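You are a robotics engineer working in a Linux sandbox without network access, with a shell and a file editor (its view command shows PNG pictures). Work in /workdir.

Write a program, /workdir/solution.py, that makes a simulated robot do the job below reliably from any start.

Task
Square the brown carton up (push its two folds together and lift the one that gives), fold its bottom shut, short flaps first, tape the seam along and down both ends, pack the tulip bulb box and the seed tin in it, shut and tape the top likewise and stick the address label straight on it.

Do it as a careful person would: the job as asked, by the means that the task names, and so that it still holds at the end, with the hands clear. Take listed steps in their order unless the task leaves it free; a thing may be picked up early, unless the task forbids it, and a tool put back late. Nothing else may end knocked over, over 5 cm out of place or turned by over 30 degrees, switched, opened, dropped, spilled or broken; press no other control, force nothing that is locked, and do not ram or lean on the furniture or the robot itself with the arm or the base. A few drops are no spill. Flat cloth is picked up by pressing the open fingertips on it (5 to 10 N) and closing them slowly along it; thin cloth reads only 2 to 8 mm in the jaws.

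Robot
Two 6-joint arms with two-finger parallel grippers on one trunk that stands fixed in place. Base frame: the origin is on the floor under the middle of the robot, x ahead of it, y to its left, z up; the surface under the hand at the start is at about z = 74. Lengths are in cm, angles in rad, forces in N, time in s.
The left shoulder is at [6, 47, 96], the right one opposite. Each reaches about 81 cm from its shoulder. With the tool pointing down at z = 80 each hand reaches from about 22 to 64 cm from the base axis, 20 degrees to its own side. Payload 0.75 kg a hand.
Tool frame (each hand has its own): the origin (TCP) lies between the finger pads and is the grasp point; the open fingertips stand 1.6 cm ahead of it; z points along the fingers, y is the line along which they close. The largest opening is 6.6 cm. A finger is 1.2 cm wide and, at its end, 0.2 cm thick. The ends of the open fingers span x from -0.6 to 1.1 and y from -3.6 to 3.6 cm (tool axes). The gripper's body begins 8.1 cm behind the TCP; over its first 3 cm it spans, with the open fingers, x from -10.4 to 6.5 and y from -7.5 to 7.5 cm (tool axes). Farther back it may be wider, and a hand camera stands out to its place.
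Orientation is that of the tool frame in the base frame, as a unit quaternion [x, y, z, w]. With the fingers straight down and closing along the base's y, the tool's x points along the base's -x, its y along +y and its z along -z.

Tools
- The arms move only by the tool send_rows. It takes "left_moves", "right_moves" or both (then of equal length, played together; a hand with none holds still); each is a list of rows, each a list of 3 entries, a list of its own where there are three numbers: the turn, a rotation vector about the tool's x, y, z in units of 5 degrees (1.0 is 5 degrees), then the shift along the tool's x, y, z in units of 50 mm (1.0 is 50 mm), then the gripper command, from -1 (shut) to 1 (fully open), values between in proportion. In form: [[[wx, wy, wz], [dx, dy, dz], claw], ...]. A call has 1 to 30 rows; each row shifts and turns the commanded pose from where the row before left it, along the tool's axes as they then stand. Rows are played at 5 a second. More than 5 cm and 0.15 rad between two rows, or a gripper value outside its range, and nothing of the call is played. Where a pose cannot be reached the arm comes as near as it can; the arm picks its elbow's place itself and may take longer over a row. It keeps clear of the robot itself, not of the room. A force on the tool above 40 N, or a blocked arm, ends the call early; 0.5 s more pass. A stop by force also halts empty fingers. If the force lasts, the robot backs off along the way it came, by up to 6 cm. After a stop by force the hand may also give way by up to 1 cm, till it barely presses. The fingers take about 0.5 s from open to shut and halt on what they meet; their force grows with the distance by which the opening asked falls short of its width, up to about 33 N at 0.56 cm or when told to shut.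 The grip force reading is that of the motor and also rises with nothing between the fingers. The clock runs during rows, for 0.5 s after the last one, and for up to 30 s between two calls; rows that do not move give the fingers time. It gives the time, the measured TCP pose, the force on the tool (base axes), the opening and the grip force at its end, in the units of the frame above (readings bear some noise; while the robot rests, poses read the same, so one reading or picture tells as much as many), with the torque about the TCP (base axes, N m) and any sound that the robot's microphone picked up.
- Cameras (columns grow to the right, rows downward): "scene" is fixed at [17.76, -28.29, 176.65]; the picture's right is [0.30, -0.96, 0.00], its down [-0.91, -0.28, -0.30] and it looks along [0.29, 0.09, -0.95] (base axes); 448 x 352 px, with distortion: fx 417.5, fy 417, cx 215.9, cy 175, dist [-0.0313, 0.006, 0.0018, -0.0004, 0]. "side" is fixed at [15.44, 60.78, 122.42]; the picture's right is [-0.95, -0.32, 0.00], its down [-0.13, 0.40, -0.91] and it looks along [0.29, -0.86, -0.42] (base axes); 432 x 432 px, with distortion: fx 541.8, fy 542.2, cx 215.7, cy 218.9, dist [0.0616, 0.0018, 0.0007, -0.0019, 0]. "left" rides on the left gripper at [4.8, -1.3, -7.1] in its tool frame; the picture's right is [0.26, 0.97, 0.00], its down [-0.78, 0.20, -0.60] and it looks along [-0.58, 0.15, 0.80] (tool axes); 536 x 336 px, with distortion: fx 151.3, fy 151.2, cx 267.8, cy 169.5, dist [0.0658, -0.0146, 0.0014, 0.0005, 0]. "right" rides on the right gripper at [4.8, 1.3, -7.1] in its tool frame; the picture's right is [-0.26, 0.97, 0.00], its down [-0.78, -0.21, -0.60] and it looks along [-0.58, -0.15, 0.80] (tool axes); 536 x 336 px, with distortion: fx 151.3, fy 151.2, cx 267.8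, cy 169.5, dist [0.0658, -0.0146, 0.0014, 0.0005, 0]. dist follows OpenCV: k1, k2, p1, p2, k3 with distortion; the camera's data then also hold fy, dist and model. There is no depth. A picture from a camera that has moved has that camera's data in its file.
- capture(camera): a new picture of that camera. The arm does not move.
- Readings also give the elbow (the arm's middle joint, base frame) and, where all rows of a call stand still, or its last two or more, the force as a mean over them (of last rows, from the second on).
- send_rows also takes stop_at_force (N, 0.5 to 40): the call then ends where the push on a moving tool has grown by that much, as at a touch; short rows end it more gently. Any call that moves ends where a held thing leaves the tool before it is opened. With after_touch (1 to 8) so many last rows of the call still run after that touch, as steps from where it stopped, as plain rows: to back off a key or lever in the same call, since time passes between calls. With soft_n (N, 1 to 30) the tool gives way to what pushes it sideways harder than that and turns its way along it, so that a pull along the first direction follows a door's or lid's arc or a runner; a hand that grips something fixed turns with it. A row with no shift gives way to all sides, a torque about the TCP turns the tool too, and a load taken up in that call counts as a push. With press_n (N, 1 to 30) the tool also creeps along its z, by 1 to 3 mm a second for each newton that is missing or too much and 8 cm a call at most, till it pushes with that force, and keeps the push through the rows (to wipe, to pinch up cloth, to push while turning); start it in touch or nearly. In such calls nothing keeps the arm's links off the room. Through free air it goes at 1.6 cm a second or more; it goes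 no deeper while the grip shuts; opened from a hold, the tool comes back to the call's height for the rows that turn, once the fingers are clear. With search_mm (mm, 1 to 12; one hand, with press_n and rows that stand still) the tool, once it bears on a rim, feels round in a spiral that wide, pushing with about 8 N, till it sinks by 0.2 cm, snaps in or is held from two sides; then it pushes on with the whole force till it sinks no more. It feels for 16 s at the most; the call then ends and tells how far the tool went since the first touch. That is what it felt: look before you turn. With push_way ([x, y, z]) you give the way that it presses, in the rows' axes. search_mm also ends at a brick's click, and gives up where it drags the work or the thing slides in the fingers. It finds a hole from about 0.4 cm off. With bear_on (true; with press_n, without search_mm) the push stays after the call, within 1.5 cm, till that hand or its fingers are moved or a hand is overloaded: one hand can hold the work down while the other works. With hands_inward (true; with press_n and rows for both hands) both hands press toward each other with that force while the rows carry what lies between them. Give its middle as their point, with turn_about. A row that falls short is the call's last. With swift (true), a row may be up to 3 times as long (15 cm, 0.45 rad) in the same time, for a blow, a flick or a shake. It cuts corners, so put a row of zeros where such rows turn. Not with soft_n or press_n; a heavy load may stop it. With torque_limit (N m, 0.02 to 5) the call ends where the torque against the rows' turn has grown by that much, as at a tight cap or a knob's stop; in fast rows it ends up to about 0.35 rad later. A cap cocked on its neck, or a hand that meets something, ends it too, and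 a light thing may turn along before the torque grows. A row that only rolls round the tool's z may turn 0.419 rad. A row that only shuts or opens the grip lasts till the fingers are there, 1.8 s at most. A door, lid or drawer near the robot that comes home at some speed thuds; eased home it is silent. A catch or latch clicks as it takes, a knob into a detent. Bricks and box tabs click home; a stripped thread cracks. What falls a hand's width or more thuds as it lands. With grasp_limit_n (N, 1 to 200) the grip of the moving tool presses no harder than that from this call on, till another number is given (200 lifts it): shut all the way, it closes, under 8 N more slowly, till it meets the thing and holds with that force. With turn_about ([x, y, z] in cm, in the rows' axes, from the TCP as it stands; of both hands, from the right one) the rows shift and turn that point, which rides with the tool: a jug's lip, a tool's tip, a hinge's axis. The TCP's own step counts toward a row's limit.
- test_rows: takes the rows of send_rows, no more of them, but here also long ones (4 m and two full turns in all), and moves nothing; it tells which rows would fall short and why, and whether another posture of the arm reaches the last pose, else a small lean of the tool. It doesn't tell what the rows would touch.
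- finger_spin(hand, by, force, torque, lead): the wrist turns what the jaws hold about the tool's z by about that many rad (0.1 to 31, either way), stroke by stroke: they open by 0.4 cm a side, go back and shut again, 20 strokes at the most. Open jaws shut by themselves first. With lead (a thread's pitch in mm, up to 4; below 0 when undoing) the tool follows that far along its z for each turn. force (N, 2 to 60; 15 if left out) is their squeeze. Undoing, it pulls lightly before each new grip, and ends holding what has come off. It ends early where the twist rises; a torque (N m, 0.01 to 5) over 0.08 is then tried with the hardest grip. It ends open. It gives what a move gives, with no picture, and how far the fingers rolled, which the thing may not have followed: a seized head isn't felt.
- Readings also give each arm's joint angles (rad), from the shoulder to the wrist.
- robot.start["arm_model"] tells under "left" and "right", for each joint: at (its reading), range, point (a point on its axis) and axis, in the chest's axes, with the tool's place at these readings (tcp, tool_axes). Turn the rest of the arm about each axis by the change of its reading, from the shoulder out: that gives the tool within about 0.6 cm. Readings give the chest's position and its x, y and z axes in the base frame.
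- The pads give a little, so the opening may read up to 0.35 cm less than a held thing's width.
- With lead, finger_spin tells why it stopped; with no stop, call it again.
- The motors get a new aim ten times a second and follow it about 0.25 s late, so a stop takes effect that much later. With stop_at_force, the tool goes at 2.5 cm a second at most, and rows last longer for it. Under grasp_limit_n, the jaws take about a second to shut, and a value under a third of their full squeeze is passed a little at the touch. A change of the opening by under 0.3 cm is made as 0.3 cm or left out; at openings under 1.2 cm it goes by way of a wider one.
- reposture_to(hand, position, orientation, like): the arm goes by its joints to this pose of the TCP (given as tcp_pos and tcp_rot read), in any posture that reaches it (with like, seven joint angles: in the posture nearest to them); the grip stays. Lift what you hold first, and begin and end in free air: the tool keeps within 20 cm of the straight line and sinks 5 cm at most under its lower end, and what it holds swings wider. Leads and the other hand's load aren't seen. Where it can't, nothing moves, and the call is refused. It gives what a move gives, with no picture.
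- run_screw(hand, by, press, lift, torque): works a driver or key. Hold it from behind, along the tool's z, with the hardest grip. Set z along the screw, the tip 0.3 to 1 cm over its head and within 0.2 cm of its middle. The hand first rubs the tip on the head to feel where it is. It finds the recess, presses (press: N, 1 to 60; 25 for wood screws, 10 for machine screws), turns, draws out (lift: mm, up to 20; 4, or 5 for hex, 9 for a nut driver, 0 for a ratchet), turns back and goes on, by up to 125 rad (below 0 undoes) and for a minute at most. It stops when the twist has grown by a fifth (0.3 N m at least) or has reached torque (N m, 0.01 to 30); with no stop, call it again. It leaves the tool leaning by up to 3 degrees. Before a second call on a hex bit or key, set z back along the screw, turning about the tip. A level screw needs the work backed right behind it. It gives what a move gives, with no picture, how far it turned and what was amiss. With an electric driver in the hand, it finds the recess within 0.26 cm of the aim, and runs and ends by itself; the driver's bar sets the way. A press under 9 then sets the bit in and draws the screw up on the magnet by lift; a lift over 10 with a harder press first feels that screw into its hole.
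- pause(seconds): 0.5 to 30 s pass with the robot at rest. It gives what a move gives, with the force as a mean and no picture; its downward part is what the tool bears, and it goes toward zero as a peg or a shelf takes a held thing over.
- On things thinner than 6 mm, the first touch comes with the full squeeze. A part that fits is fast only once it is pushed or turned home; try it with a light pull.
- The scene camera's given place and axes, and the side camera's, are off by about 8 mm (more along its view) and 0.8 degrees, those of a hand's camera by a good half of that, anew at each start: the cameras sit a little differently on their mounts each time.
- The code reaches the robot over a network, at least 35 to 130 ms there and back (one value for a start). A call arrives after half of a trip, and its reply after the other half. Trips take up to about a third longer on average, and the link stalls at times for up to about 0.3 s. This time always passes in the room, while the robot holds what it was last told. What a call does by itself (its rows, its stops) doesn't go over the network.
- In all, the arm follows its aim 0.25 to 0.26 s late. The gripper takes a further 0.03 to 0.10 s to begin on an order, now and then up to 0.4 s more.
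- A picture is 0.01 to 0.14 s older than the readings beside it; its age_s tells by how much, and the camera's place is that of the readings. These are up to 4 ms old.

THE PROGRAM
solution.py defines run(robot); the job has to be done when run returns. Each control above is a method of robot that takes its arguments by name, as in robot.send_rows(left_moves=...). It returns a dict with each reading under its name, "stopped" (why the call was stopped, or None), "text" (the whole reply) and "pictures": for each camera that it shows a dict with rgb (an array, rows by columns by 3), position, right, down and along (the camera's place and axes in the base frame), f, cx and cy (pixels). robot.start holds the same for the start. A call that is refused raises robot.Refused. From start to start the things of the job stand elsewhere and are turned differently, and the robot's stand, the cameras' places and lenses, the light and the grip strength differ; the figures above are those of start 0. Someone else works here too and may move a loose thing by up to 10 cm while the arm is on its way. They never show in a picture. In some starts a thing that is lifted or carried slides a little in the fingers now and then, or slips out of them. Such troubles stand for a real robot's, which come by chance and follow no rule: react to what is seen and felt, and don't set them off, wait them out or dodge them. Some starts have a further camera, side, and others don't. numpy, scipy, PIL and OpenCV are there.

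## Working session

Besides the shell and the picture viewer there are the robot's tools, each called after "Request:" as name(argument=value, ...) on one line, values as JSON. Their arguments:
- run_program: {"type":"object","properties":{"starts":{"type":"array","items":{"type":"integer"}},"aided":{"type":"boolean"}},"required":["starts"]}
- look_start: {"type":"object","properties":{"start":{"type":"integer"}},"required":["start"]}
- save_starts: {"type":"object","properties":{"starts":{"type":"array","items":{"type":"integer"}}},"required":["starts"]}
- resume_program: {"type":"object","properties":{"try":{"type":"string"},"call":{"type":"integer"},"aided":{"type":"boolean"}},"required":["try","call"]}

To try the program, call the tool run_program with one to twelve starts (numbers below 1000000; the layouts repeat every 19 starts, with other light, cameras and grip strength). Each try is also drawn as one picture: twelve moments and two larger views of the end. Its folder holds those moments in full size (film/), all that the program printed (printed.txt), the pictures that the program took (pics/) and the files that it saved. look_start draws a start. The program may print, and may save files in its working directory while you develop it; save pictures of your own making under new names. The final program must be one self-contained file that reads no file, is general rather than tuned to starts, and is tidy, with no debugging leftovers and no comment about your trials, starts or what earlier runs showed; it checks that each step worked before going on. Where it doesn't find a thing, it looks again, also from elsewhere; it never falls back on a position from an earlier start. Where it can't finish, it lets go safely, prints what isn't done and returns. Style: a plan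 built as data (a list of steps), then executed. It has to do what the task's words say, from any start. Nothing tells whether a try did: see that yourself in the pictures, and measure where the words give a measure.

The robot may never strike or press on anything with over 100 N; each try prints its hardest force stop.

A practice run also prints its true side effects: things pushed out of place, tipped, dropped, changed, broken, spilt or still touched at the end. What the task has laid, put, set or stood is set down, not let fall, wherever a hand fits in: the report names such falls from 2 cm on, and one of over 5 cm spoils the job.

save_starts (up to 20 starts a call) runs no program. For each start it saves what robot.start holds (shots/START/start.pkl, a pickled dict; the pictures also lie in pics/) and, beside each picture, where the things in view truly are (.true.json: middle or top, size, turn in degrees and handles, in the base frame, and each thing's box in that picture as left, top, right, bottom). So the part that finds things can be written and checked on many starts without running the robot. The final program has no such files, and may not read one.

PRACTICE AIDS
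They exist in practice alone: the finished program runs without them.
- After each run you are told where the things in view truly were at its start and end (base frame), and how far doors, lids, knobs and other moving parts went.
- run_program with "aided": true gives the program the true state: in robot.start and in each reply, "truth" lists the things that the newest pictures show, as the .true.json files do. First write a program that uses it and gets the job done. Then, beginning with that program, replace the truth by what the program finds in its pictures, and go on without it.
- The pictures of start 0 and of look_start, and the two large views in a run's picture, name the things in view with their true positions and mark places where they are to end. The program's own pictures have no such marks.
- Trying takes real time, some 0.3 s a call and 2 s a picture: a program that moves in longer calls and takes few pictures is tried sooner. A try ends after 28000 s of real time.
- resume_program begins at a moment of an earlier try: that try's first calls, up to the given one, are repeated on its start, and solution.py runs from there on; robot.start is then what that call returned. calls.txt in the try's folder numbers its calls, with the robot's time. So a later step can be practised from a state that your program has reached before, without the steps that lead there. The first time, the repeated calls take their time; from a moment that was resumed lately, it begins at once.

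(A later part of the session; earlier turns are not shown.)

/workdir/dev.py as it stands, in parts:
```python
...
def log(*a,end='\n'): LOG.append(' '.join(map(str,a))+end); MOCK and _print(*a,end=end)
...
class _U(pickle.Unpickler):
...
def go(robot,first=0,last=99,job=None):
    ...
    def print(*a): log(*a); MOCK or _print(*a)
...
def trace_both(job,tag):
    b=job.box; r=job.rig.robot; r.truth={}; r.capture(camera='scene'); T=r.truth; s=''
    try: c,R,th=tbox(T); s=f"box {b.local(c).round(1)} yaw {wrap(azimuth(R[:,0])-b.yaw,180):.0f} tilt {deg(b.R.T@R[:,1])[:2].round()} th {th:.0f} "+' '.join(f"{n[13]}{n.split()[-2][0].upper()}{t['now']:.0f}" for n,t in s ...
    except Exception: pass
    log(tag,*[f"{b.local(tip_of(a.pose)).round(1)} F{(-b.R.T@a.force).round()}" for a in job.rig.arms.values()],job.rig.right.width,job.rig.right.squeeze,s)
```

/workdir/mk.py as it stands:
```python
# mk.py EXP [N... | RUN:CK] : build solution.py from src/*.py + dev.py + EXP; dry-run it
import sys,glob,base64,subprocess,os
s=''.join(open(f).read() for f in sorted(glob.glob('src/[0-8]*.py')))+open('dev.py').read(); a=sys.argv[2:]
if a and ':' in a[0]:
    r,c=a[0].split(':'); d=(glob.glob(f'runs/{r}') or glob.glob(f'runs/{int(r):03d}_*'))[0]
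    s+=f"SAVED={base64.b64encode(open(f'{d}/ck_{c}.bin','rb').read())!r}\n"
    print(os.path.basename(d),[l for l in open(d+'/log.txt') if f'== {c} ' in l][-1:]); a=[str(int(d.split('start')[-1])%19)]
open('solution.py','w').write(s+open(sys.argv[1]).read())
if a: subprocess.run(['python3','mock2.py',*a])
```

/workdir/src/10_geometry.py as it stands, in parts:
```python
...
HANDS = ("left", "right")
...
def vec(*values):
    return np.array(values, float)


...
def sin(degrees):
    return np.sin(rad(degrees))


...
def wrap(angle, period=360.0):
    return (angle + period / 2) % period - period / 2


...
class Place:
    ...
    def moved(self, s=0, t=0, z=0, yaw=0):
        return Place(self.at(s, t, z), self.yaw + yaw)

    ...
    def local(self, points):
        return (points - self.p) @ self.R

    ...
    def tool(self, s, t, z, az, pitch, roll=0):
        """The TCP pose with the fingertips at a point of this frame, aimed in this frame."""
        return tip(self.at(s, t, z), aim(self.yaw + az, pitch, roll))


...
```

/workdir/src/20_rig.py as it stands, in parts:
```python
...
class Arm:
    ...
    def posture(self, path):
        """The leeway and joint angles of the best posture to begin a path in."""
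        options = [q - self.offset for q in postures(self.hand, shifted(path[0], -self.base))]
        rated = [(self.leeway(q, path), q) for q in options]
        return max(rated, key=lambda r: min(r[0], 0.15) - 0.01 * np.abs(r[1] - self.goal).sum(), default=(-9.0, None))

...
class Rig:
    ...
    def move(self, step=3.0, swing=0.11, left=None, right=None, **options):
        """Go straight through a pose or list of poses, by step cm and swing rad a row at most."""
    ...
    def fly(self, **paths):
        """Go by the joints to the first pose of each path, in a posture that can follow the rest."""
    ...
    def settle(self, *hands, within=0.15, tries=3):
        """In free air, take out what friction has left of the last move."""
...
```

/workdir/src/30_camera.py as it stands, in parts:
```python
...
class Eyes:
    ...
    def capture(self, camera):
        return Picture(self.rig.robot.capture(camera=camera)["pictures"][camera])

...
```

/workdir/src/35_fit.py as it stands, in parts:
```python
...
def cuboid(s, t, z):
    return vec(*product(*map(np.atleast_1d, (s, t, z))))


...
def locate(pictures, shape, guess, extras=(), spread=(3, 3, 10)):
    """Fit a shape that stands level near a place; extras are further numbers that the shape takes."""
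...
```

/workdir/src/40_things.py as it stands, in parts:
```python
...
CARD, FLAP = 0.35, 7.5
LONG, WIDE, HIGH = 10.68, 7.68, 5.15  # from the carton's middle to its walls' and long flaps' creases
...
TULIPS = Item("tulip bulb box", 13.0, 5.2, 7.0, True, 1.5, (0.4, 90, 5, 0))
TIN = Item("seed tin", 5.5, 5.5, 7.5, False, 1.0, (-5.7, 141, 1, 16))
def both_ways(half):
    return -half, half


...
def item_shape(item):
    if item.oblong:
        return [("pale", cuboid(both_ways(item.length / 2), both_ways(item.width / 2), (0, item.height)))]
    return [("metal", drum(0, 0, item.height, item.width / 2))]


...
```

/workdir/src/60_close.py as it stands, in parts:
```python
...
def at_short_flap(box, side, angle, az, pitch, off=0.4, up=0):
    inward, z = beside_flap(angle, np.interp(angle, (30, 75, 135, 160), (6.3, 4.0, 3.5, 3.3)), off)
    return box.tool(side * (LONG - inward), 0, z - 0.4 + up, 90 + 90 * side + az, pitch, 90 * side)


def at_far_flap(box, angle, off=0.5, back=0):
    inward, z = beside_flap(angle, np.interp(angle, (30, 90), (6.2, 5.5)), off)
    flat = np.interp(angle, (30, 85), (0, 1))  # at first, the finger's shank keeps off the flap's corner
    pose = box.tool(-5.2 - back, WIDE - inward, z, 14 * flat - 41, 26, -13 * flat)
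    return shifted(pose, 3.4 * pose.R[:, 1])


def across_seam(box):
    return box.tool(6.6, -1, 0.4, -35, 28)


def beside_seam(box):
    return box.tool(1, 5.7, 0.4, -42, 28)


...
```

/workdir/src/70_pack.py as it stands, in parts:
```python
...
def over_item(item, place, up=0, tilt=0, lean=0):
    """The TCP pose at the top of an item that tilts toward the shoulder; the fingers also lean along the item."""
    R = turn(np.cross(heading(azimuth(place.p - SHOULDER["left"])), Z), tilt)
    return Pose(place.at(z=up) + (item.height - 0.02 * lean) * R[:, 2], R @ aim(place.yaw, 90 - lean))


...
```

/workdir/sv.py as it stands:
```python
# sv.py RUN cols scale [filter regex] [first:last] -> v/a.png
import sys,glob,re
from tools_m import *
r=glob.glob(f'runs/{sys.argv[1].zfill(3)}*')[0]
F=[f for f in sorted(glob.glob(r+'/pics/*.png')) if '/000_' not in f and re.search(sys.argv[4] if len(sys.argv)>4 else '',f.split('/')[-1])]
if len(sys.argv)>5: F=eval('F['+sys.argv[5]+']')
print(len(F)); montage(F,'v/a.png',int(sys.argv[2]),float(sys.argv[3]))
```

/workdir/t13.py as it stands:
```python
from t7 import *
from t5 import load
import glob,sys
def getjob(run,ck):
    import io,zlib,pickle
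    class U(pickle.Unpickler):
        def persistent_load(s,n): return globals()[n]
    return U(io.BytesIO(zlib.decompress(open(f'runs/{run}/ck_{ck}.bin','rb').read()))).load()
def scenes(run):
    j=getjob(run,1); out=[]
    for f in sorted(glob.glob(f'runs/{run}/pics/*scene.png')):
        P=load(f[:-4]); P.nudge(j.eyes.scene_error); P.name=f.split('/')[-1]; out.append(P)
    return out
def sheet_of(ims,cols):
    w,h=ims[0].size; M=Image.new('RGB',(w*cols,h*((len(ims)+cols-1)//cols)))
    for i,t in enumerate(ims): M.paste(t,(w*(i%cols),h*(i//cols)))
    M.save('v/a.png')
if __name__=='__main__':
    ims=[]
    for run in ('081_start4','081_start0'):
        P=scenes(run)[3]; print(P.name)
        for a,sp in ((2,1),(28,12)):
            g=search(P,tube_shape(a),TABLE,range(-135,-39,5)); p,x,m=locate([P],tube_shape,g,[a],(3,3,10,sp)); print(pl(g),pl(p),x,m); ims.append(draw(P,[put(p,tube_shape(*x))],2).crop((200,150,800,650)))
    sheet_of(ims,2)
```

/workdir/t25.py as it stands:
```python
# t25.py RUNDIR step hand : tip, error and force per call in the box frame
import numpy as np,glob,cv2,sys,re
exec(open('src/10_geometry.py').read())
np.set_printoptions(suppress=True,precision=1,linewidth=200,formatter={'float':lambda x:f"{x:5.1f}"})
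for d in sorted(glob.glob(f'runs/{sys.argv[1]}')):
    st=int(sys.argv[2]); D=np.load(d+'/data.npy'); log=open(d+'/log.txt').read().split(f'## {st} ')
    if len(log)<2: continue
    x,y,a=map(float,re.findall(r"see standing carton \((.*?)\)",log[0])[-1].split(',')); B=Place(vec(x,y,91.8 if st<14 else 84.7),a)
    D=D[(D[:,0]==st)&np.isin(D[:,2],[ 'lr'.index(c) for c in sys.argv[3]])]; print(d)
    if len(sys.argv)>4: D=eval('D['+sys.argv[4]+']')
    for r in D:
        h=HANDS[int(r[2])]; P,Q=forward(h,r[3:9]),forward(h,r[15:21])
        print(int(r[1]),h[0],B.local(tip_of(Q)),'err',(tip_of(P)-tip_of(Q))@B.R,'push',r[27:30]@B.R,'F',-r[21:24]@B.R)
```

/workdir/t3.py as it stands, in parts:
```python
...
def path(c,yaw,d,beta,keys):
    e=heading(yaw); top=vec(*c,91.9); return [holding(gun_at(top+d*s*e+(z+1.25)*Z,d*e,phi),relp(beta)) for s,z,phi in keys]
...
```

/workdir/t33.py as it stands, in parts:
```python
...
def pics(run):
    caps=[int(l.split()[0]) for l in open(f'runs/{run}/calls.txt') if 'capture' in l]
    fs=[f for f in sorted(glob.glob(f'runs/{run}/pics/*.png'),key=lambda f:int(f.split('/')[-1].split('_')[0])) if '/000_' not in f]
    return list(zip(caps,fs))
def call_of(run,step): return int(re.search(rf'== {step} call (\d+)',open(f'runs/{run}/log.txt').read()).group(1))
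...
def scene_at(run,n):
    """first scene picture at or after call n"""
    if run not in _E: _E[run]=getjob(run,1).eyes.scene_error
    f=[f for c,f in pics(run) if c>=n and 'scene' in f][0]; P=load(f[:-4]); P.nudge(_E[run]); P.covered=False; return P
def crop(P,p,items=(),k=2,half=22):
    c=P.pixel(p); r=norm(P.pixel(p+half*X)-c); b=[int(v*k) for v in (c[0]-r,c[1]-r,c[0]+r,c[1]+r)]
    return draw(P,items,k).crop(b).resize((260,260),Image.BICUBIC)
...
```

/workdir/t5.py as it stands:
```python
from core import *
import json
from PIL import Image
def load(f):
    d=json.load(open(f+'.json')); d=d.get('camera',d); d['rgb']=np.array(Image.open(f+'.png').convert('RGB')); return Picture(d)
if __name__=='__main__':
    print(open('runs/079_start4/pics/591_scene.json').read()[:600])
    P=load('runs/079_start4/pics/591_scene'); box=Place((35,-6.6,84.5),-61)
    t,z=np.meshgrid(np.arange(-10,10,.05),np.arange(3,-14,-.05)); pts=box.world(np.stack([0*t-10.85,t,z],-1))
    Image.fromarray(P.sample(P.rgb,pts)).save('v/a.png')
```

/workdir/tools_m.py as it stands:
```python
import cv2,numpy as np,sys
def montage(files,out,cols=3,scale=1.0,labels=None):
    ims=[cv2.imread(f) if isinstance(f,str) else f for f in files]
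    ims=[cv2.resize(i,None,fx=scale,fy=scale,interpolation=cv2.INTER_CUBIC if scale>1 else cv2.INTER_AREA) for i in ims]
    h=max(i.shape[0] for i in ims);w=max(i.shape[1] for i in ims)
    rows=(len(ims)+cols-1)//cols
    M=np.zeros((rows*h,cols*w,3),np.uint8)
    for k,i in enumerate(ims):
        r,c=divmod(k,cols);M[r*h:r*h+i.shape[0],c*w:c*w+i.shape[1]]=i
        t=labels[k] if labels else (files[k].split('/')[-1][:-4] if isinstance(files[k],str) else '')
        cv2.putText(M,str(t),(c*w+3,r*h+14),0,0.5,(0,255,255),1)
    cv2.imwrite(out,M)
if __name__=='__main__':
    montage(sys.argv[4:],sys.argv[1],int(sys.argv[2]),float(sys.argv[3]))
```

```bash
cd /workdir && for s in 37 38 39 40 42 48 49 20 45; do for st in 9 19; do python3 t25.py 107_start$s $st r | awk -v s=$s -v st=$st '{gsub(/[][]/," ")} $5<-2.5&&$3>6{print s,st,$0}' | sed 's/  */ /g'; done; done; grep -h "see tulip\|see seed" runs/107_start49/log.txt | tail -5; ls runs/107_start49; cat src/70_pack.py
```

```text
37 9 256 r 8.5 -0.5 -3.2 err -1.1 -0.3 0.0 push 0.0 0.0 0.0 F 2.9 4.2 -1.1 
37 19 525 r 8.5 -0.5 -3.5 err -1.0 -0.1 0.4 push 0.0 0.0 0.0 F 2.6 4.7 -3.3 
38 9 213 r 9.1 -0.6 -3.3 err -0.9 -0.1 0.2 push 0.0 0.0 0.0 F 3.0 0.2 -2.6 
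38 19 492 r 9.1 -0.7 -3.5 err -1.0 -0.0 0.2 push 0.0 0.0 0.0 F 2.9 4.2 -2.7 
39 9 241 r 8.2 0.4 -3.1 err -0.9 -0.1 -0.2 push 0.0 0.0 0.0 F 3.2 -1.2 -1.1 
39 19 570 r 8.1 0.4 -3.4 err -1.0 -0.4 0.3 push 0.0 0.0 0.0 F 3.6 2.8 -3.0 
40 9 207 r 8.6 -0.3 -3.4 err -0.9 -0.0 0.2 push 0.0 0.0 0.0 F 3.0 3.2 -1.4 
40 19 502 r 8.5 -0.4 -3.6 err -0.8 -0.1 0.3 push 0.0 0.0 0.0 F 2.5 3.9 -2.3 
42 9 187 r 8.0 0.5 -3.1 err -1.0 -0.0 0.2 push 0.0 0.0 0.0 F 3.5 5.0 -1.4 
42 19 468 r 7.9 0.5 -3.3 err -1.1 -0.1 0.1 push 0.0 0.0 0.0 F 1.8 3.9 -3.9 
48 9 318 r 8.5 -0.4 -3.0 err -1.1 -0.2 -0.1 push 0.0 0.0 0.0 F 3.1 3.8 -2.2 
48 19 610 r 8.5 -0.3 -3.3 err -0.8 0.1 0.8 push 0.0 0.0 0.0 F 1.3 3.6 -10.9 
49 9 249 r 8.4 -0.3 -2.9 err -0.9 0.0 0.3 push 0.0 0.0 0.0 F 3.2 4.4 -1.5 
49 19 527 r 8.5 -0.2 -3.2 err -1.9 0.1 1.7 push 0.0 0.0 0.0 F 2.4 10.7 -22.6 
49 19 588 r 8.4 -0.5 -3.2 err -1.9 0.1 1.6 push 0.0 0.0 0.0 F 0.1 11.4 -26.3 
20 9 282 r 8.0 0.3 -3.2 err -1.2 -0.1 0.1 push 0.0 0.0 0.0 F 3.1 -3.4 -1.2 
20 9 348 r 7.8 0.1 -3.2 err -0.5 0.1 0.1 push 0.0 0.0 0.0 F 3.3 -4.9 -1.2 
45 9 242 r 8.6 -0.5 -3.0 err -0.9 -0.2 -0.0 push 0.0 0.0 0.0 F 2.5 1.4 -1.5 
   see seed tin (44.0,17.8,-0)  m=1.00 #99 err [ 0.2 -0.2] 44
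   see tulip bulb box (52.4,16.0,83)  m=0.81 #439 err [ 0.4 -0.1] 0
   see tulip bulb box (52.3,15.9,83)  m=1.00 #447 err [ 0.3 -0.2] 0
   see seed tin (44.0,17.8,-0)  m=1.00 #461 err [ 0.2 -0.2] 44
   see seed tin (44.0,17.9,-0)  m=1.00 #469 err [ 0.2 -0.1] 44
calls.txt
ck_1.bin
ck_10.bin
ck_11.bin
ck_12.bin
ck_13.bin
ck_14.bin
ck_15.bin
ck_16.bin
ck_17.bin
ck_18.bin
ck_19.bin
ck_2.bin
ck_20.bin
ck_21.bin
ck_22.bin
ck_23.bin
ck_24.bin
ck_25.bin
ck_26.bin
ck_27.bin
ck_3.bin
ck_4.bin
ck_5.bin
ck_6.bin
ck_7.bin
ck_8.bin
ck_9.bin
data.npy
film
film.png
log.txt
pics
printed.txt
solution.py


# ---------------------------------------------------------------- turning over

def at_ends(axis, angle, off=0, steeper=0):
    """Both hands at the end walls, on the axis that the carton has been turned about by angle."""
    return {hand: tip(axis.at(side * (LONG + CARD / 2 + off)),
                      turn(axis.way(1), angle + lead) @ aim(axis.yaw + 90 + 90 * side, pitch * cos(angle + lead), 180))
            for hand, side, pitch, lead in (("left", -1, 15 + steeper, np.copysign(15, angle)), ("right", 1, 20 + steeper / 2, 0))}


def turn_over(job):
    """Squeeze the end walls between the open fingertips, level with the centre of mass, and roll both hands."""
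    rig, goal = job.rig, job.places["packing"]
    start, end = job.box.moved(z=-HIGH - 1.3), goal.moved(z=-HIGH + 1.3)
    high = [Place((*place.p[:2], 98), place.yaw) for place in (start, end)]
    turning = [(high[0].toward(high[1], angle / 180), angle) for angle in range(0, 181, 20)]
    stages = [(start.moved(z=14), 0, 4), (start, 0, 2), (start, 0), *turning, (end.moved(z=6), 180),
              (end.moved(z=1.5), 180), (end, 180), (end, 180, 2, 10), (end.moved(z=18), 180, 5, 10)]

    def hands(way, part=slice(None)):
        return {hand: [at_ends(axis, way * angle, *more)[hand] for axis, angle, *more in stages[part]] for hand in HANDS}

    way = max((1.0, -1.0), key=lambda w: min(rig.arms[hand].posture(path)[0] for hand, path in hands(w).items()))

    def go(first, last, squeeze=17, lift=0.5, **options):
        axis = stages[first][0]
        rig.move(**hands(way, slice(first, last)), **options,
                 push={"left": axis.way(squeeze, 0, lift), "right": axis.way(-squeeze, 0, lift)})

    rig.left.grip = rig.right.grip = 1
    rig.fly(**hands(way))
    go(1, 2, 0, 0)
    rig.settle(*HANDS)
    go(2, 3, 0, 0, step=0.6)
    rig.press(rows=4, left=start.way(17), right=start.way(-17))
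    go(3, 4, step=2)
    job.trace("box")
    go(4, 7)
    go(7, 10)
    go(10, -4, step=2)
    job.trace("box")
    go(-4, -3, step=0.6)
    job.trace("box")
    go(-3, -2, lift=0, step=0.4, hold=1)
    rig.press(rows=3, left=0 * Z, right=0 * Z)
    go(-2, None, 0, 0, step=2)
    rig.park()
    job.box = goal


def shift_carton(job, goal):
    """Squeeze the end walls of the upright carton and slide it to a place."""
    rig = job.rig
    start, end = (place.moved(z=1.3 - HIGH) for place in (job.box, goal))

    def hands(*stages):
        return {hand: [at_ends(axis.moved(z=up), 180, off, 18)[hand] for axis, up, off in stages] for hand in HANDS}

    rig.left.grip = rig.right.grip = 1
    rig.fly(**hands((start, 14, 3), (start, 0, 0), (end, 0, 0), (end, 14, 3)))
    rig.move(**hands((start, 0, 2)))
    rig.settle(*HANDS, within=0.25)
    rig.move(step=0.8, **hands((start, 0, 0)))
    rig.press(rows=3, left=start.way(13), right=start.way(-13))
    job.trace("box")
    for share in (0.5, 1):
        rig.move(step=1.2, hold=1, push={"left": end.way(13), "right": end.way(-13)}, **hands((start.toward(end, share), 0.3, 0)))
        job.trace("box")
    rig.press(left=0 * Z, right=0 * Z)
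    rig.move(**hands((end, 0, 3), (end, 14, 4)))
    rig.park()
    job.box = goal


# ---------------------------------------------------------------- carrying the tulip box and the tin

def best_way(arm, ways, onward=False, clear=lambda way: 9):
    """Of several paths, the first that keeps well off the joint limits and is clear, or else the best; onward: from where the arm is."""
    rated = []
    for way in ways:
        leeway = arm.leeway(arm.goal, [arm.target, *way]) if onward else arm.posture(way)[0]
        rated.append((min(leeway, 0.12 * (clear(way) - 1)), way))
        if rated[-1][0] > 0.12:
            break
    return max(rated, key=lambda r: r[0])[1]


def over_item(item, place, up=0, tilt=0, lean=0):
    """The TCP pose at the top of an item that tilts toward the shoulder; the fingers also lean along the item."""
    R = turn(np.cross(heading(azimuth(place.p - SHOULDER["left"])), Z), tilt)
    return Pose(place.at(z=up) + (item.height - 0.02 * lean) * R[:, 2], R @ aim(place.yaw, 90 - lean))


def grasps(item, place):
    """The item's place, turned to each way in which the fingers can take it."""
    outward = azimuth(place.p - SHOULDER["left"])
    if item.oblong:
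        return sorted((place, place.moved(yaw=180)), key=lambda turned: abs(wrap(turned.yaw - outward)))
    return [Place(place.p, outward + by) for by in (0, 45, -45, 90, -90, 135, -135)]


def carry(job, item, ways):
    """Take an item by its top along the best of ways(place): over it, at it, ..., just over its goal, at its goal."""
    rig, place = job.rig, job.items[item]
    path = best_way(rig.left, ways(place), clear=lambda way: job.clearance(hand_points(way[:2] + way[-1:] * (not job.box)), item))
    job.trace("az", job.clearance(hand_points(path[:2]), item))
    rig.left.grip = 1
    rig.fly(left=path)
    rig.move(left=shifted(path[1], 4 * Z))
    rig.settle("left")
    job.confirm_item(item)
    rig.move(left=path[1], step=1)
    rig.jaws(rows=6, limit=15, left=-1)
    job.trace("item", item)
    if abs(rig.left.width - item.width) > 0.8:
        raise Trouble(f"the fingers missed the {item.name}")
    rig.move(left=path[2:-3], step=2.5, push={"left": item.weight * Z})
    rig.settle("left", within=0.25)
    rig.move(left=path[-3:-1], step=1.5)
    rig.settle("left", within=0.25)
    rig.move(left=path[-1], step=0.7, hold=1)
    job.trace("item", item)
    rig.left.push, rig.left.trim = 0 * Z, np.zeros(6)
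    rig.jaws(left=grip_for(item.width + 0.9))
    rig.move(left=path[:-5:-1][1:], step=2)
    rig.park()


def move_item(job, item, goal):
    """Stand an item elsewhere on the table."""
    def ways(place):
        for lean, start, turned in product((0, 12, 22, 32, 42), grasps(item, place), (0, 180)):
            if lean == 0 or abs(wrap(start.yaw - azimuth(place.p - SHOULDER["left"]))) < 90:
                end = Place(goal.p, start.yaw + wrap(goal.yaw - start.yaw, 180) * item.oblong + turned)
                yield [over_item(item, at, up, lean=lean) for at, up in (
                    (start, 8), (start, -0.2), (start, 9.5), (start.toward(end, 0.5), 10),
                    (end, 9.5), (end, 6), (end, 1.5), (end, -0.2))]

    carry(job, item, ways)
    job.items[item] = goal


def pack(job, item):
    """Stand an item in the carton, with the hand turned so that its rail passes between the flaps."""
    box, floor = job.box, -2 * HIGH + 1.5 * CARD
    spot, turned, tilt, lean = item.stowage

    def ways(place):
        for start, yaw in product(grasps(item, place), (turned, -turned)):
            t = 8.6 * sin(lean) * sin(yaw)
            inside = [over_item(item, box.moved(s, t, floor, yaw), *stage, lean) for s, *stage in (
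                (-3.5, 19.5, 12 + lean / 2), (min(spot, -2), 9, 7), (spot, 3.2, tilt + 1), (spot, 0, tilt))]
            yield [over_item(item, start, *stage, lean) for stage in ((8, 0), (-0.2, 0), (8, 2), (19.5, 12))] + inside

    carry(job, item, ways)
    job.items[item] = box.moved(spot, 0, floor, turned)
```

```bash
cd /workdir && cat > t39.py <<'E'
from t33 import *
import os
ims=[]
for run in [os.path.basename(d) for d in sorted(glob.glob('runs/10[57]_*')) if os.path.exists(d+'/ck_18.bin')]:
    o=[]
    for st in (16,17,18):
        j=getjob(run,st); c=[c for c,f in pics(run) if c<=call_of(run,st) and 'scene' in f][-1]; P=scene_at(run,c)
        top=lambda:[("metal",cuboid(both_ways(6.5),both_ways(2.6),7))]
        p,_,m=locate([P],top,j.items[TULIPS]); o+=[j.box.local(p.p)[:2].round(1),round(wrap(p.yaw-j.box.yaw-90,180)),round(m,1),'|']
        if run[-2:] in('49','48','37') and run[2]=='7': ims.append(crop(P,j.box.p,half=15))
    p,_,m=locate([P],lambda:item_shape(TIN),j.items[TIN]); print(run,*o,j.box.local(p.p)[:2].round(1),round(m,1))
sheet_of(ims,3)
E
python3 t39.py
```

```text
105_start41 [ 0.4 -0. ] 0 0.0 | [-0.1 -0.4] 0 0.8 | [-5.9 -0. ] -7 0.1 | [-13.2   0.7] 0.0
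105_start44 [0.4 0. ] 0 0.0 | [0.2 0.2] 0 1.0 | [-6.7 -2.3] -15 0.2 | [-13.4   1.7] 0.0
105_start46 [ 0.4 -0. ] 0 0.0 | [-0.1  0.1] 1 0.8 | [-6. -2.] -13 0.2 | [-12.7   1.6] 0.0
107_start37 [ 0.  -0.1] 0 1.0 | [ 0.1 -0.1] -2 0.9 | [-6.  -2.1] -7 0.2 | [-13.1   0.7] 0.0
107_start38 [0.  0.4] -1 1.0 | [0.1 0.4] -2 0.9 | [-5.8 -2.3] -6 0.2 | [-12.9   0.4] 0.0
107_start39 [-0.1 -0.1] -2 0.8 | [-0.1 -0.1] -2 0.7 | [-6.  -2.2] -9 0.2 | [-13.1   0.7] 0.0
107_start40 [0.1 0.3] 0 0.8 | [0.4 0.4] 0 0.7 | [-5.8 -0.1] -11 0.1 | [-11.8   1. ] 0.0
107_start42 [0.5 0.1] -1 1.0 | [0.8 0.1] -1 0.9 | [-6.   0.1] -7 0.1 | [-13.5   1. ] 0.0
107_start48 [ 0.2 -0.5] 1 0.7 | [-0.1 -0.5] 0 0.6 | [-5.6  0.4] -7 0.2 | [-12.9   3.3] 0.0
107_start49 [0.4 0.2] -1 1.0 | [0.4 0.2] -1 0.9 | [-6.1 -2.4] -7 0.3 | [-12.    0.6] 0.0
```

View /workdir/v/a.png

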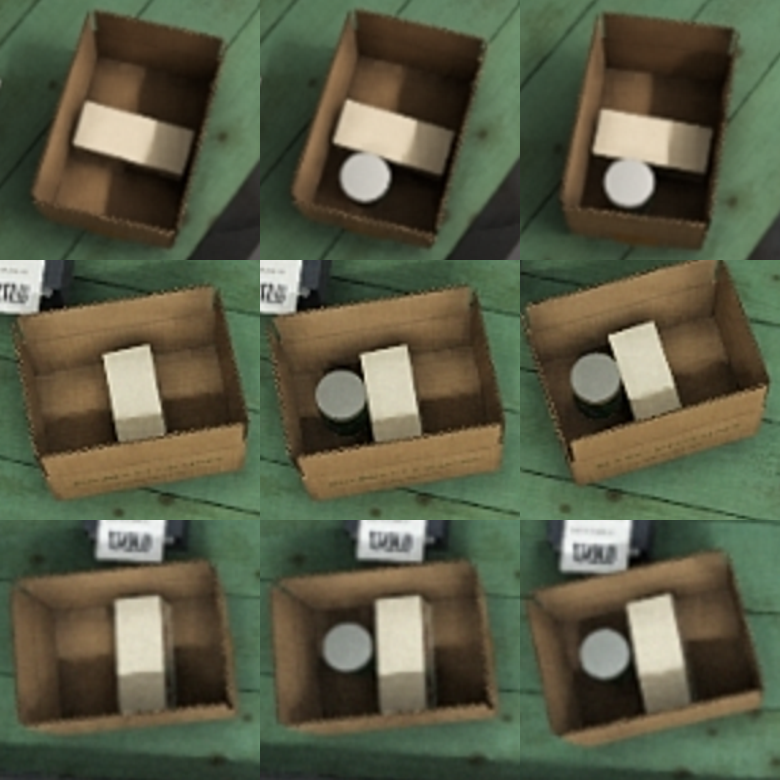

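```bash
cd /workdir && cat > e2.py <<'E'
TRACE=set()
def pin_short_flaps(job):
    rig, box = job.rig, job.box
    def left(angle, off=0.4, up=0):
        return at_short_flap(box, -1, angle, -25, np.interp(angle, (45, 100), (20, 25)), off, up)
    def right(angle, off=0.4, up=0):
        return at_short_flap(box, 1, angle, 0, np.interp(angle, (110, 150), (60, 78)), off, up)
    def wedge(z, roll=-90, s=0):
        return box.tool(s, -2.7, z, 180, 90, roll)
    over = [wedge(9, 90, 5), wedge(9, 0, 5), wedge(9, -90, 5), wedge(5), wedge(2)]
    rig.left.grip = rig.right.grip = -1
    rig.fly(left=[left(45, 1, 8), left(100), at_far_flap(box, 0, 2.5, 12), at_far_flap(box, 90), across_seam(box), beside_seam(box)],
            right=[right(45, 1, 10), right(150), *over, wedge(-2)])
    rig.move(left=left(40, 1, 1), right=right(40, 1, 1))
    rig.settle(*HANDS, within=0.25)
    for angle in range(60,151,15):
        rig.move(step=1, hold=1, push={"left": -7 * Z*angle/150}, left=left(min(angle, 100)), right=right(angle)); trace_both(job,angle)
    for c in ('left','right','side'):
        try: rig.robot.capture(camera=c)
        except Exception: pass
    t=rig.robot.all['tulip bulb box']; log(box.local(vec(*t['centre'])),t['yaw']-box.yaw,t['foot_top_z'])
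    raise KeyError
def run(robot):
    go(robot,19,20)
E
python3 mk.py e2.py 107_start49:19 2>&1 | head -1
```

```text
11 -0. -2.] 0.0 32.0 box [-0.2 -0.2 -5.2] yaw -0 tilt [0. 0.] th 89 bB90 fB90 lB90 lT45 rB90 rT48
```

```bash
cd /workdir && grep "== 19" runs/107_start49/log.txt
```

```text
== 19 call 521 t 816
```

Request:
resume_program(try="107_start49", call=521, aided=true)

```text
start 49: the program ran to its end; ended at 836 s after 24 calls; force stops 0; side effects: order carton left top is still touched; order carton right top is still touched; picture: runs/110_start49/film.png
truly, at the start (base frame, cm): brown carton middle [35.0, -27.0, 74.2], turned -90.0 degrees; tulip bulb box middle [38.7, -7.2, 77.5], turned -97.0 degrees; brown carton inside top [30.5, -27.0, 81.8], turned -90.0 degrees; seed tin middle [28.4, -9.9, 77.7], turned 46.0 degrees; address label middle [49.0, -3.5, 81.5], turned -90.0 degrees; brown carton left bottom flap middle [26.5, -24.0, 74.8], turned to 0.0 degrees (shut 90.0, open 0.0); label feeder middle [51.6, -3.5, 77.7], turned -90.0 degrees; brown carton left wall middle [35.0, -24.0, 74.8], turned to 2.0 degrees (shut 90.0, open 0.0); brown carton front bottom flap middle [26.1, -27.0, 74.2], turned to 0.0 degrees (shut 90.0, open 0.0); brown carton left top flap middle [43.5, -24.0, 74.8], turned to 0.0 degrees (shut 90.0, open 0.0); brown carton back bottom flap middle [26.1, -42.0, 75.1], turned to 0.0 degrees (shut 90.0, open 0.0); brown carton back wall middle [35.0, -42.0, 75.1], turned to 178.0 degrees (shut 90.0, open 0.0); brown carton right bottom flap middle [26.5, -45.0, 74.4], turned to -0.0 degrees (shut 90.0, open 0.0); brown carton right wall middle [35.0, -45.0, 74.4], turned to 2.0 degrees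 (shut 90.0, open 0.0); brown carton front top flap middle [43.9, -27.0, 74.2], turned to 0.0 degrees (shut 90.0, open 0.0); brown carton back top flap middle [43.9, -42.0, 75.1], turned to 0.0 degrees (shut 90.0, open 0.0)
truly, at the end (base frame, cm): brown carton middle [41.4, -9.0, 79.2], turned -73.0 degrees; tulip bulb box middle [34.3, -12.0, 78.0], turned 17.0 degrees; seed tin middle [33.8, -5.8, 78.5], turned 147.0 degrees; address label middle [49.0, -3.5, 81.5], turned -90.0 degrees; brown carton left top flap middle [32.3, -4.8, 83.8], turned to 91.4 degrees (shut 90.0, open 0.0); brown carton right top flap middle [36.3, -18.9, 81.3], turned to 132.4 degrees (shut 90.0, open 0.0); brown carton right wall middle [37.2, -21.6, 79.2], turned to 88.3 degrees (shut 90.0, open 0.0); brown carton left wall middle [31.1, -1.1, 79.2], turned to 88.3 degrees (shut 90.0, open 0.0); brown carton right bottom flap middle [36.0, -18.0, 74.5], turned to 89.8 degrees (shut 90.0, open 0.0); brown carton left bottom flap middle [32.3, -4.8, 74.5], turned to 89.8 degrees (shut 90.0, open 0.0); brown carton front top flap middle [41.4, -9.0, 88.1], turned to 0.3 degrees (shut 90.0, open 0.0); brown carton back wall middle [26.9, -13.8, 79.2], turned to 91.7 degrees (shut 90.0, open 0.0); brown carton back top flap middle [26.9, -13.8, 88.1], turned to 1.3 degrees (shut 90.0, open 0.0); brown carton back bottom flap middle [30.5, -12.7, 74.2], turned to 90.1 degrees (shut 90.0, open 0.0); label feeder middle [51.6, -3.5, 77.7], turned -90.0 degrees; leaflet middle [70.9, -38.5, 87.3], turned -90.0 degrees
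truly, parts that move: brown carton left bottom flap turns from 90 (shut) to 0 (open) degrees: 0 at the start, 0 to 96.8 on the way, 89.8 at the end; brown carton left wall turns from 90 (shut) to 0 (open) degrees: 2 at the start, 2 to 135 on the way, 88.3 at the end; brown carton front bottom flap turns from 90 (shut) to 0 (open) degrees: 0 at the start, -0.3 to 90.3 on the way, 90.1 at the end; brown carton left top flap turns from 90 (shut) to 0 (open) degrees: 0 at the start, -1.4 to 91.4 on the way, 91.4 at the end; brown carton back bottom flap turns from 90 (shut) to 0 (open) degrees: 0 at the start, -11.1 to 90.5 on the way, 90.1 at the end; brown carton back wall turns from 90 (shut) to 0 (open) degrees: 178 at the start, 45 to 178 on the way, 91.7 at the end; brown carton right bottom flap turns from 90 (shut) to 0 (open) degrees: -0 at the start, -0 to 132.3 on the way, 89.8 at the end; brown carton right wall turns from 90 (shut) to 0 (open) degrees: 2 at the start, 2 to 135 on the way, 88.3 at the end
CRASH KeyError()
```

```bash
cd /workdir && sed 's/  */ /g' runs/110_start49/log.txt | head -11 | cut -c1-200; ls runs/110_start49/pics | tail -8; python3 sv.py 110 2 0.9 'left|right|side' '-3:'
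```

```text
## 19 fold the top's far long flap
60 [-6.6 0. 2.2] F[ 4. 2. -2.] [6.8 0.1 2.3] F[-0. -1. -3.] 0.0 25.7 box [-0.2 -0.1 -5.2] yaw -0 tilt [0. 0.] th 89 bB90 fB90 lB90 lT59 rB90 rT57
75 [-6.8 0. 1.1] F[ 2. 1. -4.] [6.7 0. 1.1] F[ 1. -1. -5.] 0.0 25.7 box [-0.2 -0.1 -5.2] yaw -0 tilt [0. 0.] th 89 bB90 fB90 lB90 lT71 rB90 rT71
90 [-6.6 0.2 0.2] F[ 3. 1. -5.] [6.6 0.1 0.3] F[-0. -0. -6.] 0.0 25.6 box [-0.2 -0.1 -5.2] yaw -0 tilt [0. 0.] th 89 bB90 fB90 lB90 lT84 rB90 rT83
105 [-6.6 0.1 -0.4] F[ 0. -0. -6.] [ 6.6 0.1 -0.6] F[ 2. -1. -6.] 0.0 25.3 box [-0.2 -0.1 -5.2] yaw -0 tilt [0. 0.] th 89 bB90 fB90 lB90 lT91 rB90 rT95
120 [-6.6 0.1 -0.4] F[ 0. 1. -8.] [ 6.9 -0. -1.6] F[ 2. 1. -4.] 0.0 26.2 box [-0.2 -0.1 -5.2] yaw -0 tilt [0. 0.] th 89 bB90 fB90 lB90 lT91 rB90 rT109
135 [-6.6 0.1 -0.3] F[ 3. 1. -9.] [ 7.3 0.2 -2.1] F[ 2. 4. -4.] 0.0 25.6 box [-0.2 -0.1 -5.2] yaw -0 tilt [0. 0.] th 89 bB90 fB90 lB90 lT91 rB90 rT119
150 [-6.6 0.1 -0.3] F[ 1. 0. -9.] [ 7.8 0.2 -2.7] F[ 3. 3. -2.] 0.0 25.9 box [-0.2 -0.1 -5.2] yaw -0 tilt [0. 0.] th 89 bB90 fB90 lB90 lT91 rB90 rT132
[ 0.4 -0.15 -6.4 ] 90.09587176541739 [74.4, 81.7]
CRASH KeyError()
Traceback (most recent call last):
593_scene.json
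593_scene.png
594_left.json
594_left.png
595_right.json
595_right.png
596_side.json
596_side.png
3
```

View /workdir/v/a.png

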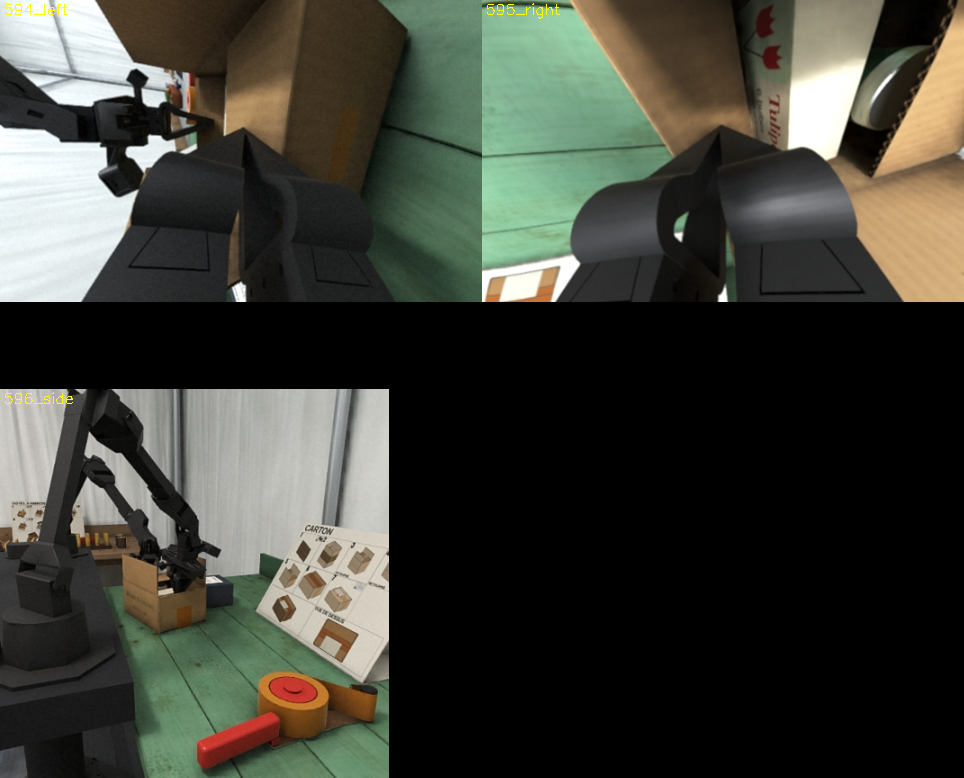

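```bash
cd /workdir && cat > t40.py <<'E'
from t13 import *
j=getjob('107_start49',16); box=j.box; floor=-2*HIGH+1.5*CARD
def dense():
    P=[cuboid((-1.3,1.3),np.linspace(-7.5,7.5,16),(-9.8,-8.6,-7.5)),cuboid(np.linspace(-10.6,-6,6),(-2.3,0,2.3),(-14,-12,-10,-8.5)),cuboid(6.5,(-2,0,2),-8.3),cuboid(5.3,(-2,0,2),-7.2)]
    return np.vstack(P)
D=dense()
def clear(item,spot,turned,tilt,lean,t):
    P=over_item(item,box.moved(spot,t,floor,turned),0,tilt,lean); q=box.local(D@P.R.T+P.p)
    d=np.abs(np.maximum(abs(q[:,0])-10.5,abs(q[:,1])-7.5)); return np.hypot(d,np.maximum(q[:,2]-7.5,0)).min(), j.rig.left.posture([P,P])[0]
print('now',clear(TIN,-5.7,141,1,16,8.6*sin(16)*sin(141)),clear(TIN,-5.7,-141,1,16,-8.6*sin(16)*sin(141)))
for s in (0.4,0,-0.4,-0.8): print('tulip',s,clear(TULIPS,s,90,5,0,0),clear(TULIPS,s,90,3,0,0),clear(TULIPS,s,-90,5,0,0))
for spot in (-5.7,-6.2,-6.6):
  for lean in (16,19,22,25):
    r=max((min(clear(TIN,spot,w*tu,1,lean,k*sin(lean)*sin(w*tu))[0] for w in(1,-1)),tu,k) for tu in range(132,156,3) for k in (7,8.6,10)); print(spot,lean,np.round(r,2))
E
python3 t40.py
```

```text
now (np.float64(0.2786455423665988), np.float64(0.28834162322598345)) (np.float64(0.28357935122546074), np.float64(0.22832020509785722))
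tulip 0.4 (np.float64(0.04614484066139468), np.float64(0.2746729180236589)) (np.float64(0.08397049412562474), np.float64(0.22411875487110589)) (np.float64(0.15628400254384278), np.float64(0.2746729180236589))
tulip 0 (np.float64(0.04867211919150094), np.float64(0.29364724429012434)) (np.float64(0.0823010688073671), np.float64(0.24601224495917862)) (np.float64(0.1535453283211723), np.float64(0.29364724429012456))
tulip -0.4 (np.float64(0.051231195136267615), np.float64(0.31174317499758697)) (np.float64(0.080610731495379), np.float64(0.266548661349977)) (np.float64(0.15077266902232989), np.float64(0.31174317499758697))
tulip -0.8 (np.float64(0.053822641009517724), np.float64(0.32908089866089885)) (np.float64(0.07889910771756181), np.float64(0.28596530358751826)) (np.float64(0.1479654225427316), np.float64(0.3290808986608982))
-5.7 16 [  0.32 144.     8.6 ]
-5.7 19 [  0.17 138.     7.  ]
-5.7 22 [  0.53 141.     8.6 ]
-5.7 25 [  0.7 138.    8.6]
-6.2 16 [  0.1 147.    8.6]
-6.2 19 [  0.31 144.     8.6 ]
-6.2 22 [  0.2 138.    7. ]
-6.2 25 [  0.52 138.     8.6 ]
-6.6 16 [  0.11 132.     7.  ]
-6.6 19 [  0.09 141.     7.  ]
-6.6 22 [  0.34 144.     8.6 ]
-6.6 25 [  0.31 144.     8.6 ]
```

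```bash
cd /workdir && cat t26.py | head -20; python3 t26.py 107 | cut -c1-200
```

```text
import numpy as np,glob,cv2,sys,re
exec(open('src/10_geometry.py').read())
np.set_printoptions(suppress=True,precision=1,linewidth=200,formatter={'float':lambda x:f"{x:4.1f}"})
for d in sorted(sum([glob.glob(f'runs/{a}_*') for a in sys.argv[1:]],[])):
  for st in (9,10,19,20):
    D=np.load(d+'/data.npy'); B=Place(vec(0,0,0),-60)
    D=D[(D[:,0]==st)&(D[:,2]==0)&(np.abs(norm(D[:,27:30],axis=1)-9)<0.01)][:4]
    if len(D): print(d[5:],st,*[((tip_of(forward('left',r[3:9]))-tip_of(forward('left',r[15:21])))@B.R)[1:] for r in D])
107_start20 9 [-0.9  0.1] [ 1.0 -0.4] [ 2.6 -0.3] [-0.9 -0.7]
107_start36 9 [-0.3 -0.1] [ 0.0  0.1] [ 0.1  0.1] [ 0.5  0.6]
107_start37 9 [-0.4 -0.4] [-0.2 -0.2] [-0.8 -0.3] [-0.2  0.2]
107_start37 19 [ 0.1 -0.6] [ 0.2 -0.7] [-0.9 -0.8] [-0.2  0.2]
107_start38 9 [-0.3 -0.2] [-0.1 -0.0] [-0.9 -0.3] [ 0.1  0.2]
107_start38 19 [ 0.1 -0.8] [ 0.5 -0.5] [-0.9 -0.6] [-0.2  0.2]
107_start39 9 [ 0.1 -0.8] [ 1.5  0.4] [-0.8 -0.4] [-0.2  0.2]
107_start39 19 [-0.2 -0.5] [-0.1 -0.3] [-0.7 -0.4] [ 0.1  0.2]
107_start40 9 [-0.1 -0.3] [ 0.1 -0.1] [-0.4 -0.0] [ 0.1  0.1]
107_start40 19 [ 0.2 -0.9] [ 0.3 -0.7] [-0.9 -0.7] [-0.3 -0.0]
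107_start42 9 [ 0.0 -0.6] [ 0.4 -0.4] [-0.8 -0.3] [ 0.0  0.4]
107_start42 19 [ 0.0 -0.5] [ 0.7 -0.0] [-1.0 -0.3] [-0.0  0.4]
107_start45 9 [ 0.1 -0.5] [ 2.0  0.6] [ 4.1  0.7]
107_start48 9 [-0.2 -0.7] [ 0.1 -0.3] [-0.7 -0.4] [-0.1  0.2]
107_start48 19 [-0.6 -0.5] [-3.5 -0.5] [-1.8  1.2] [-1.0  2.3]
107_start49 9 [-0.4  0.1] [-0.3 -0.2] [-0.6 -0.1] [-0.1  0.3]
107_start49 19 [-0.1 -0.2] [ 1.2  0.8] [ 2.6  2.6] [-1.1 -0.5]
```

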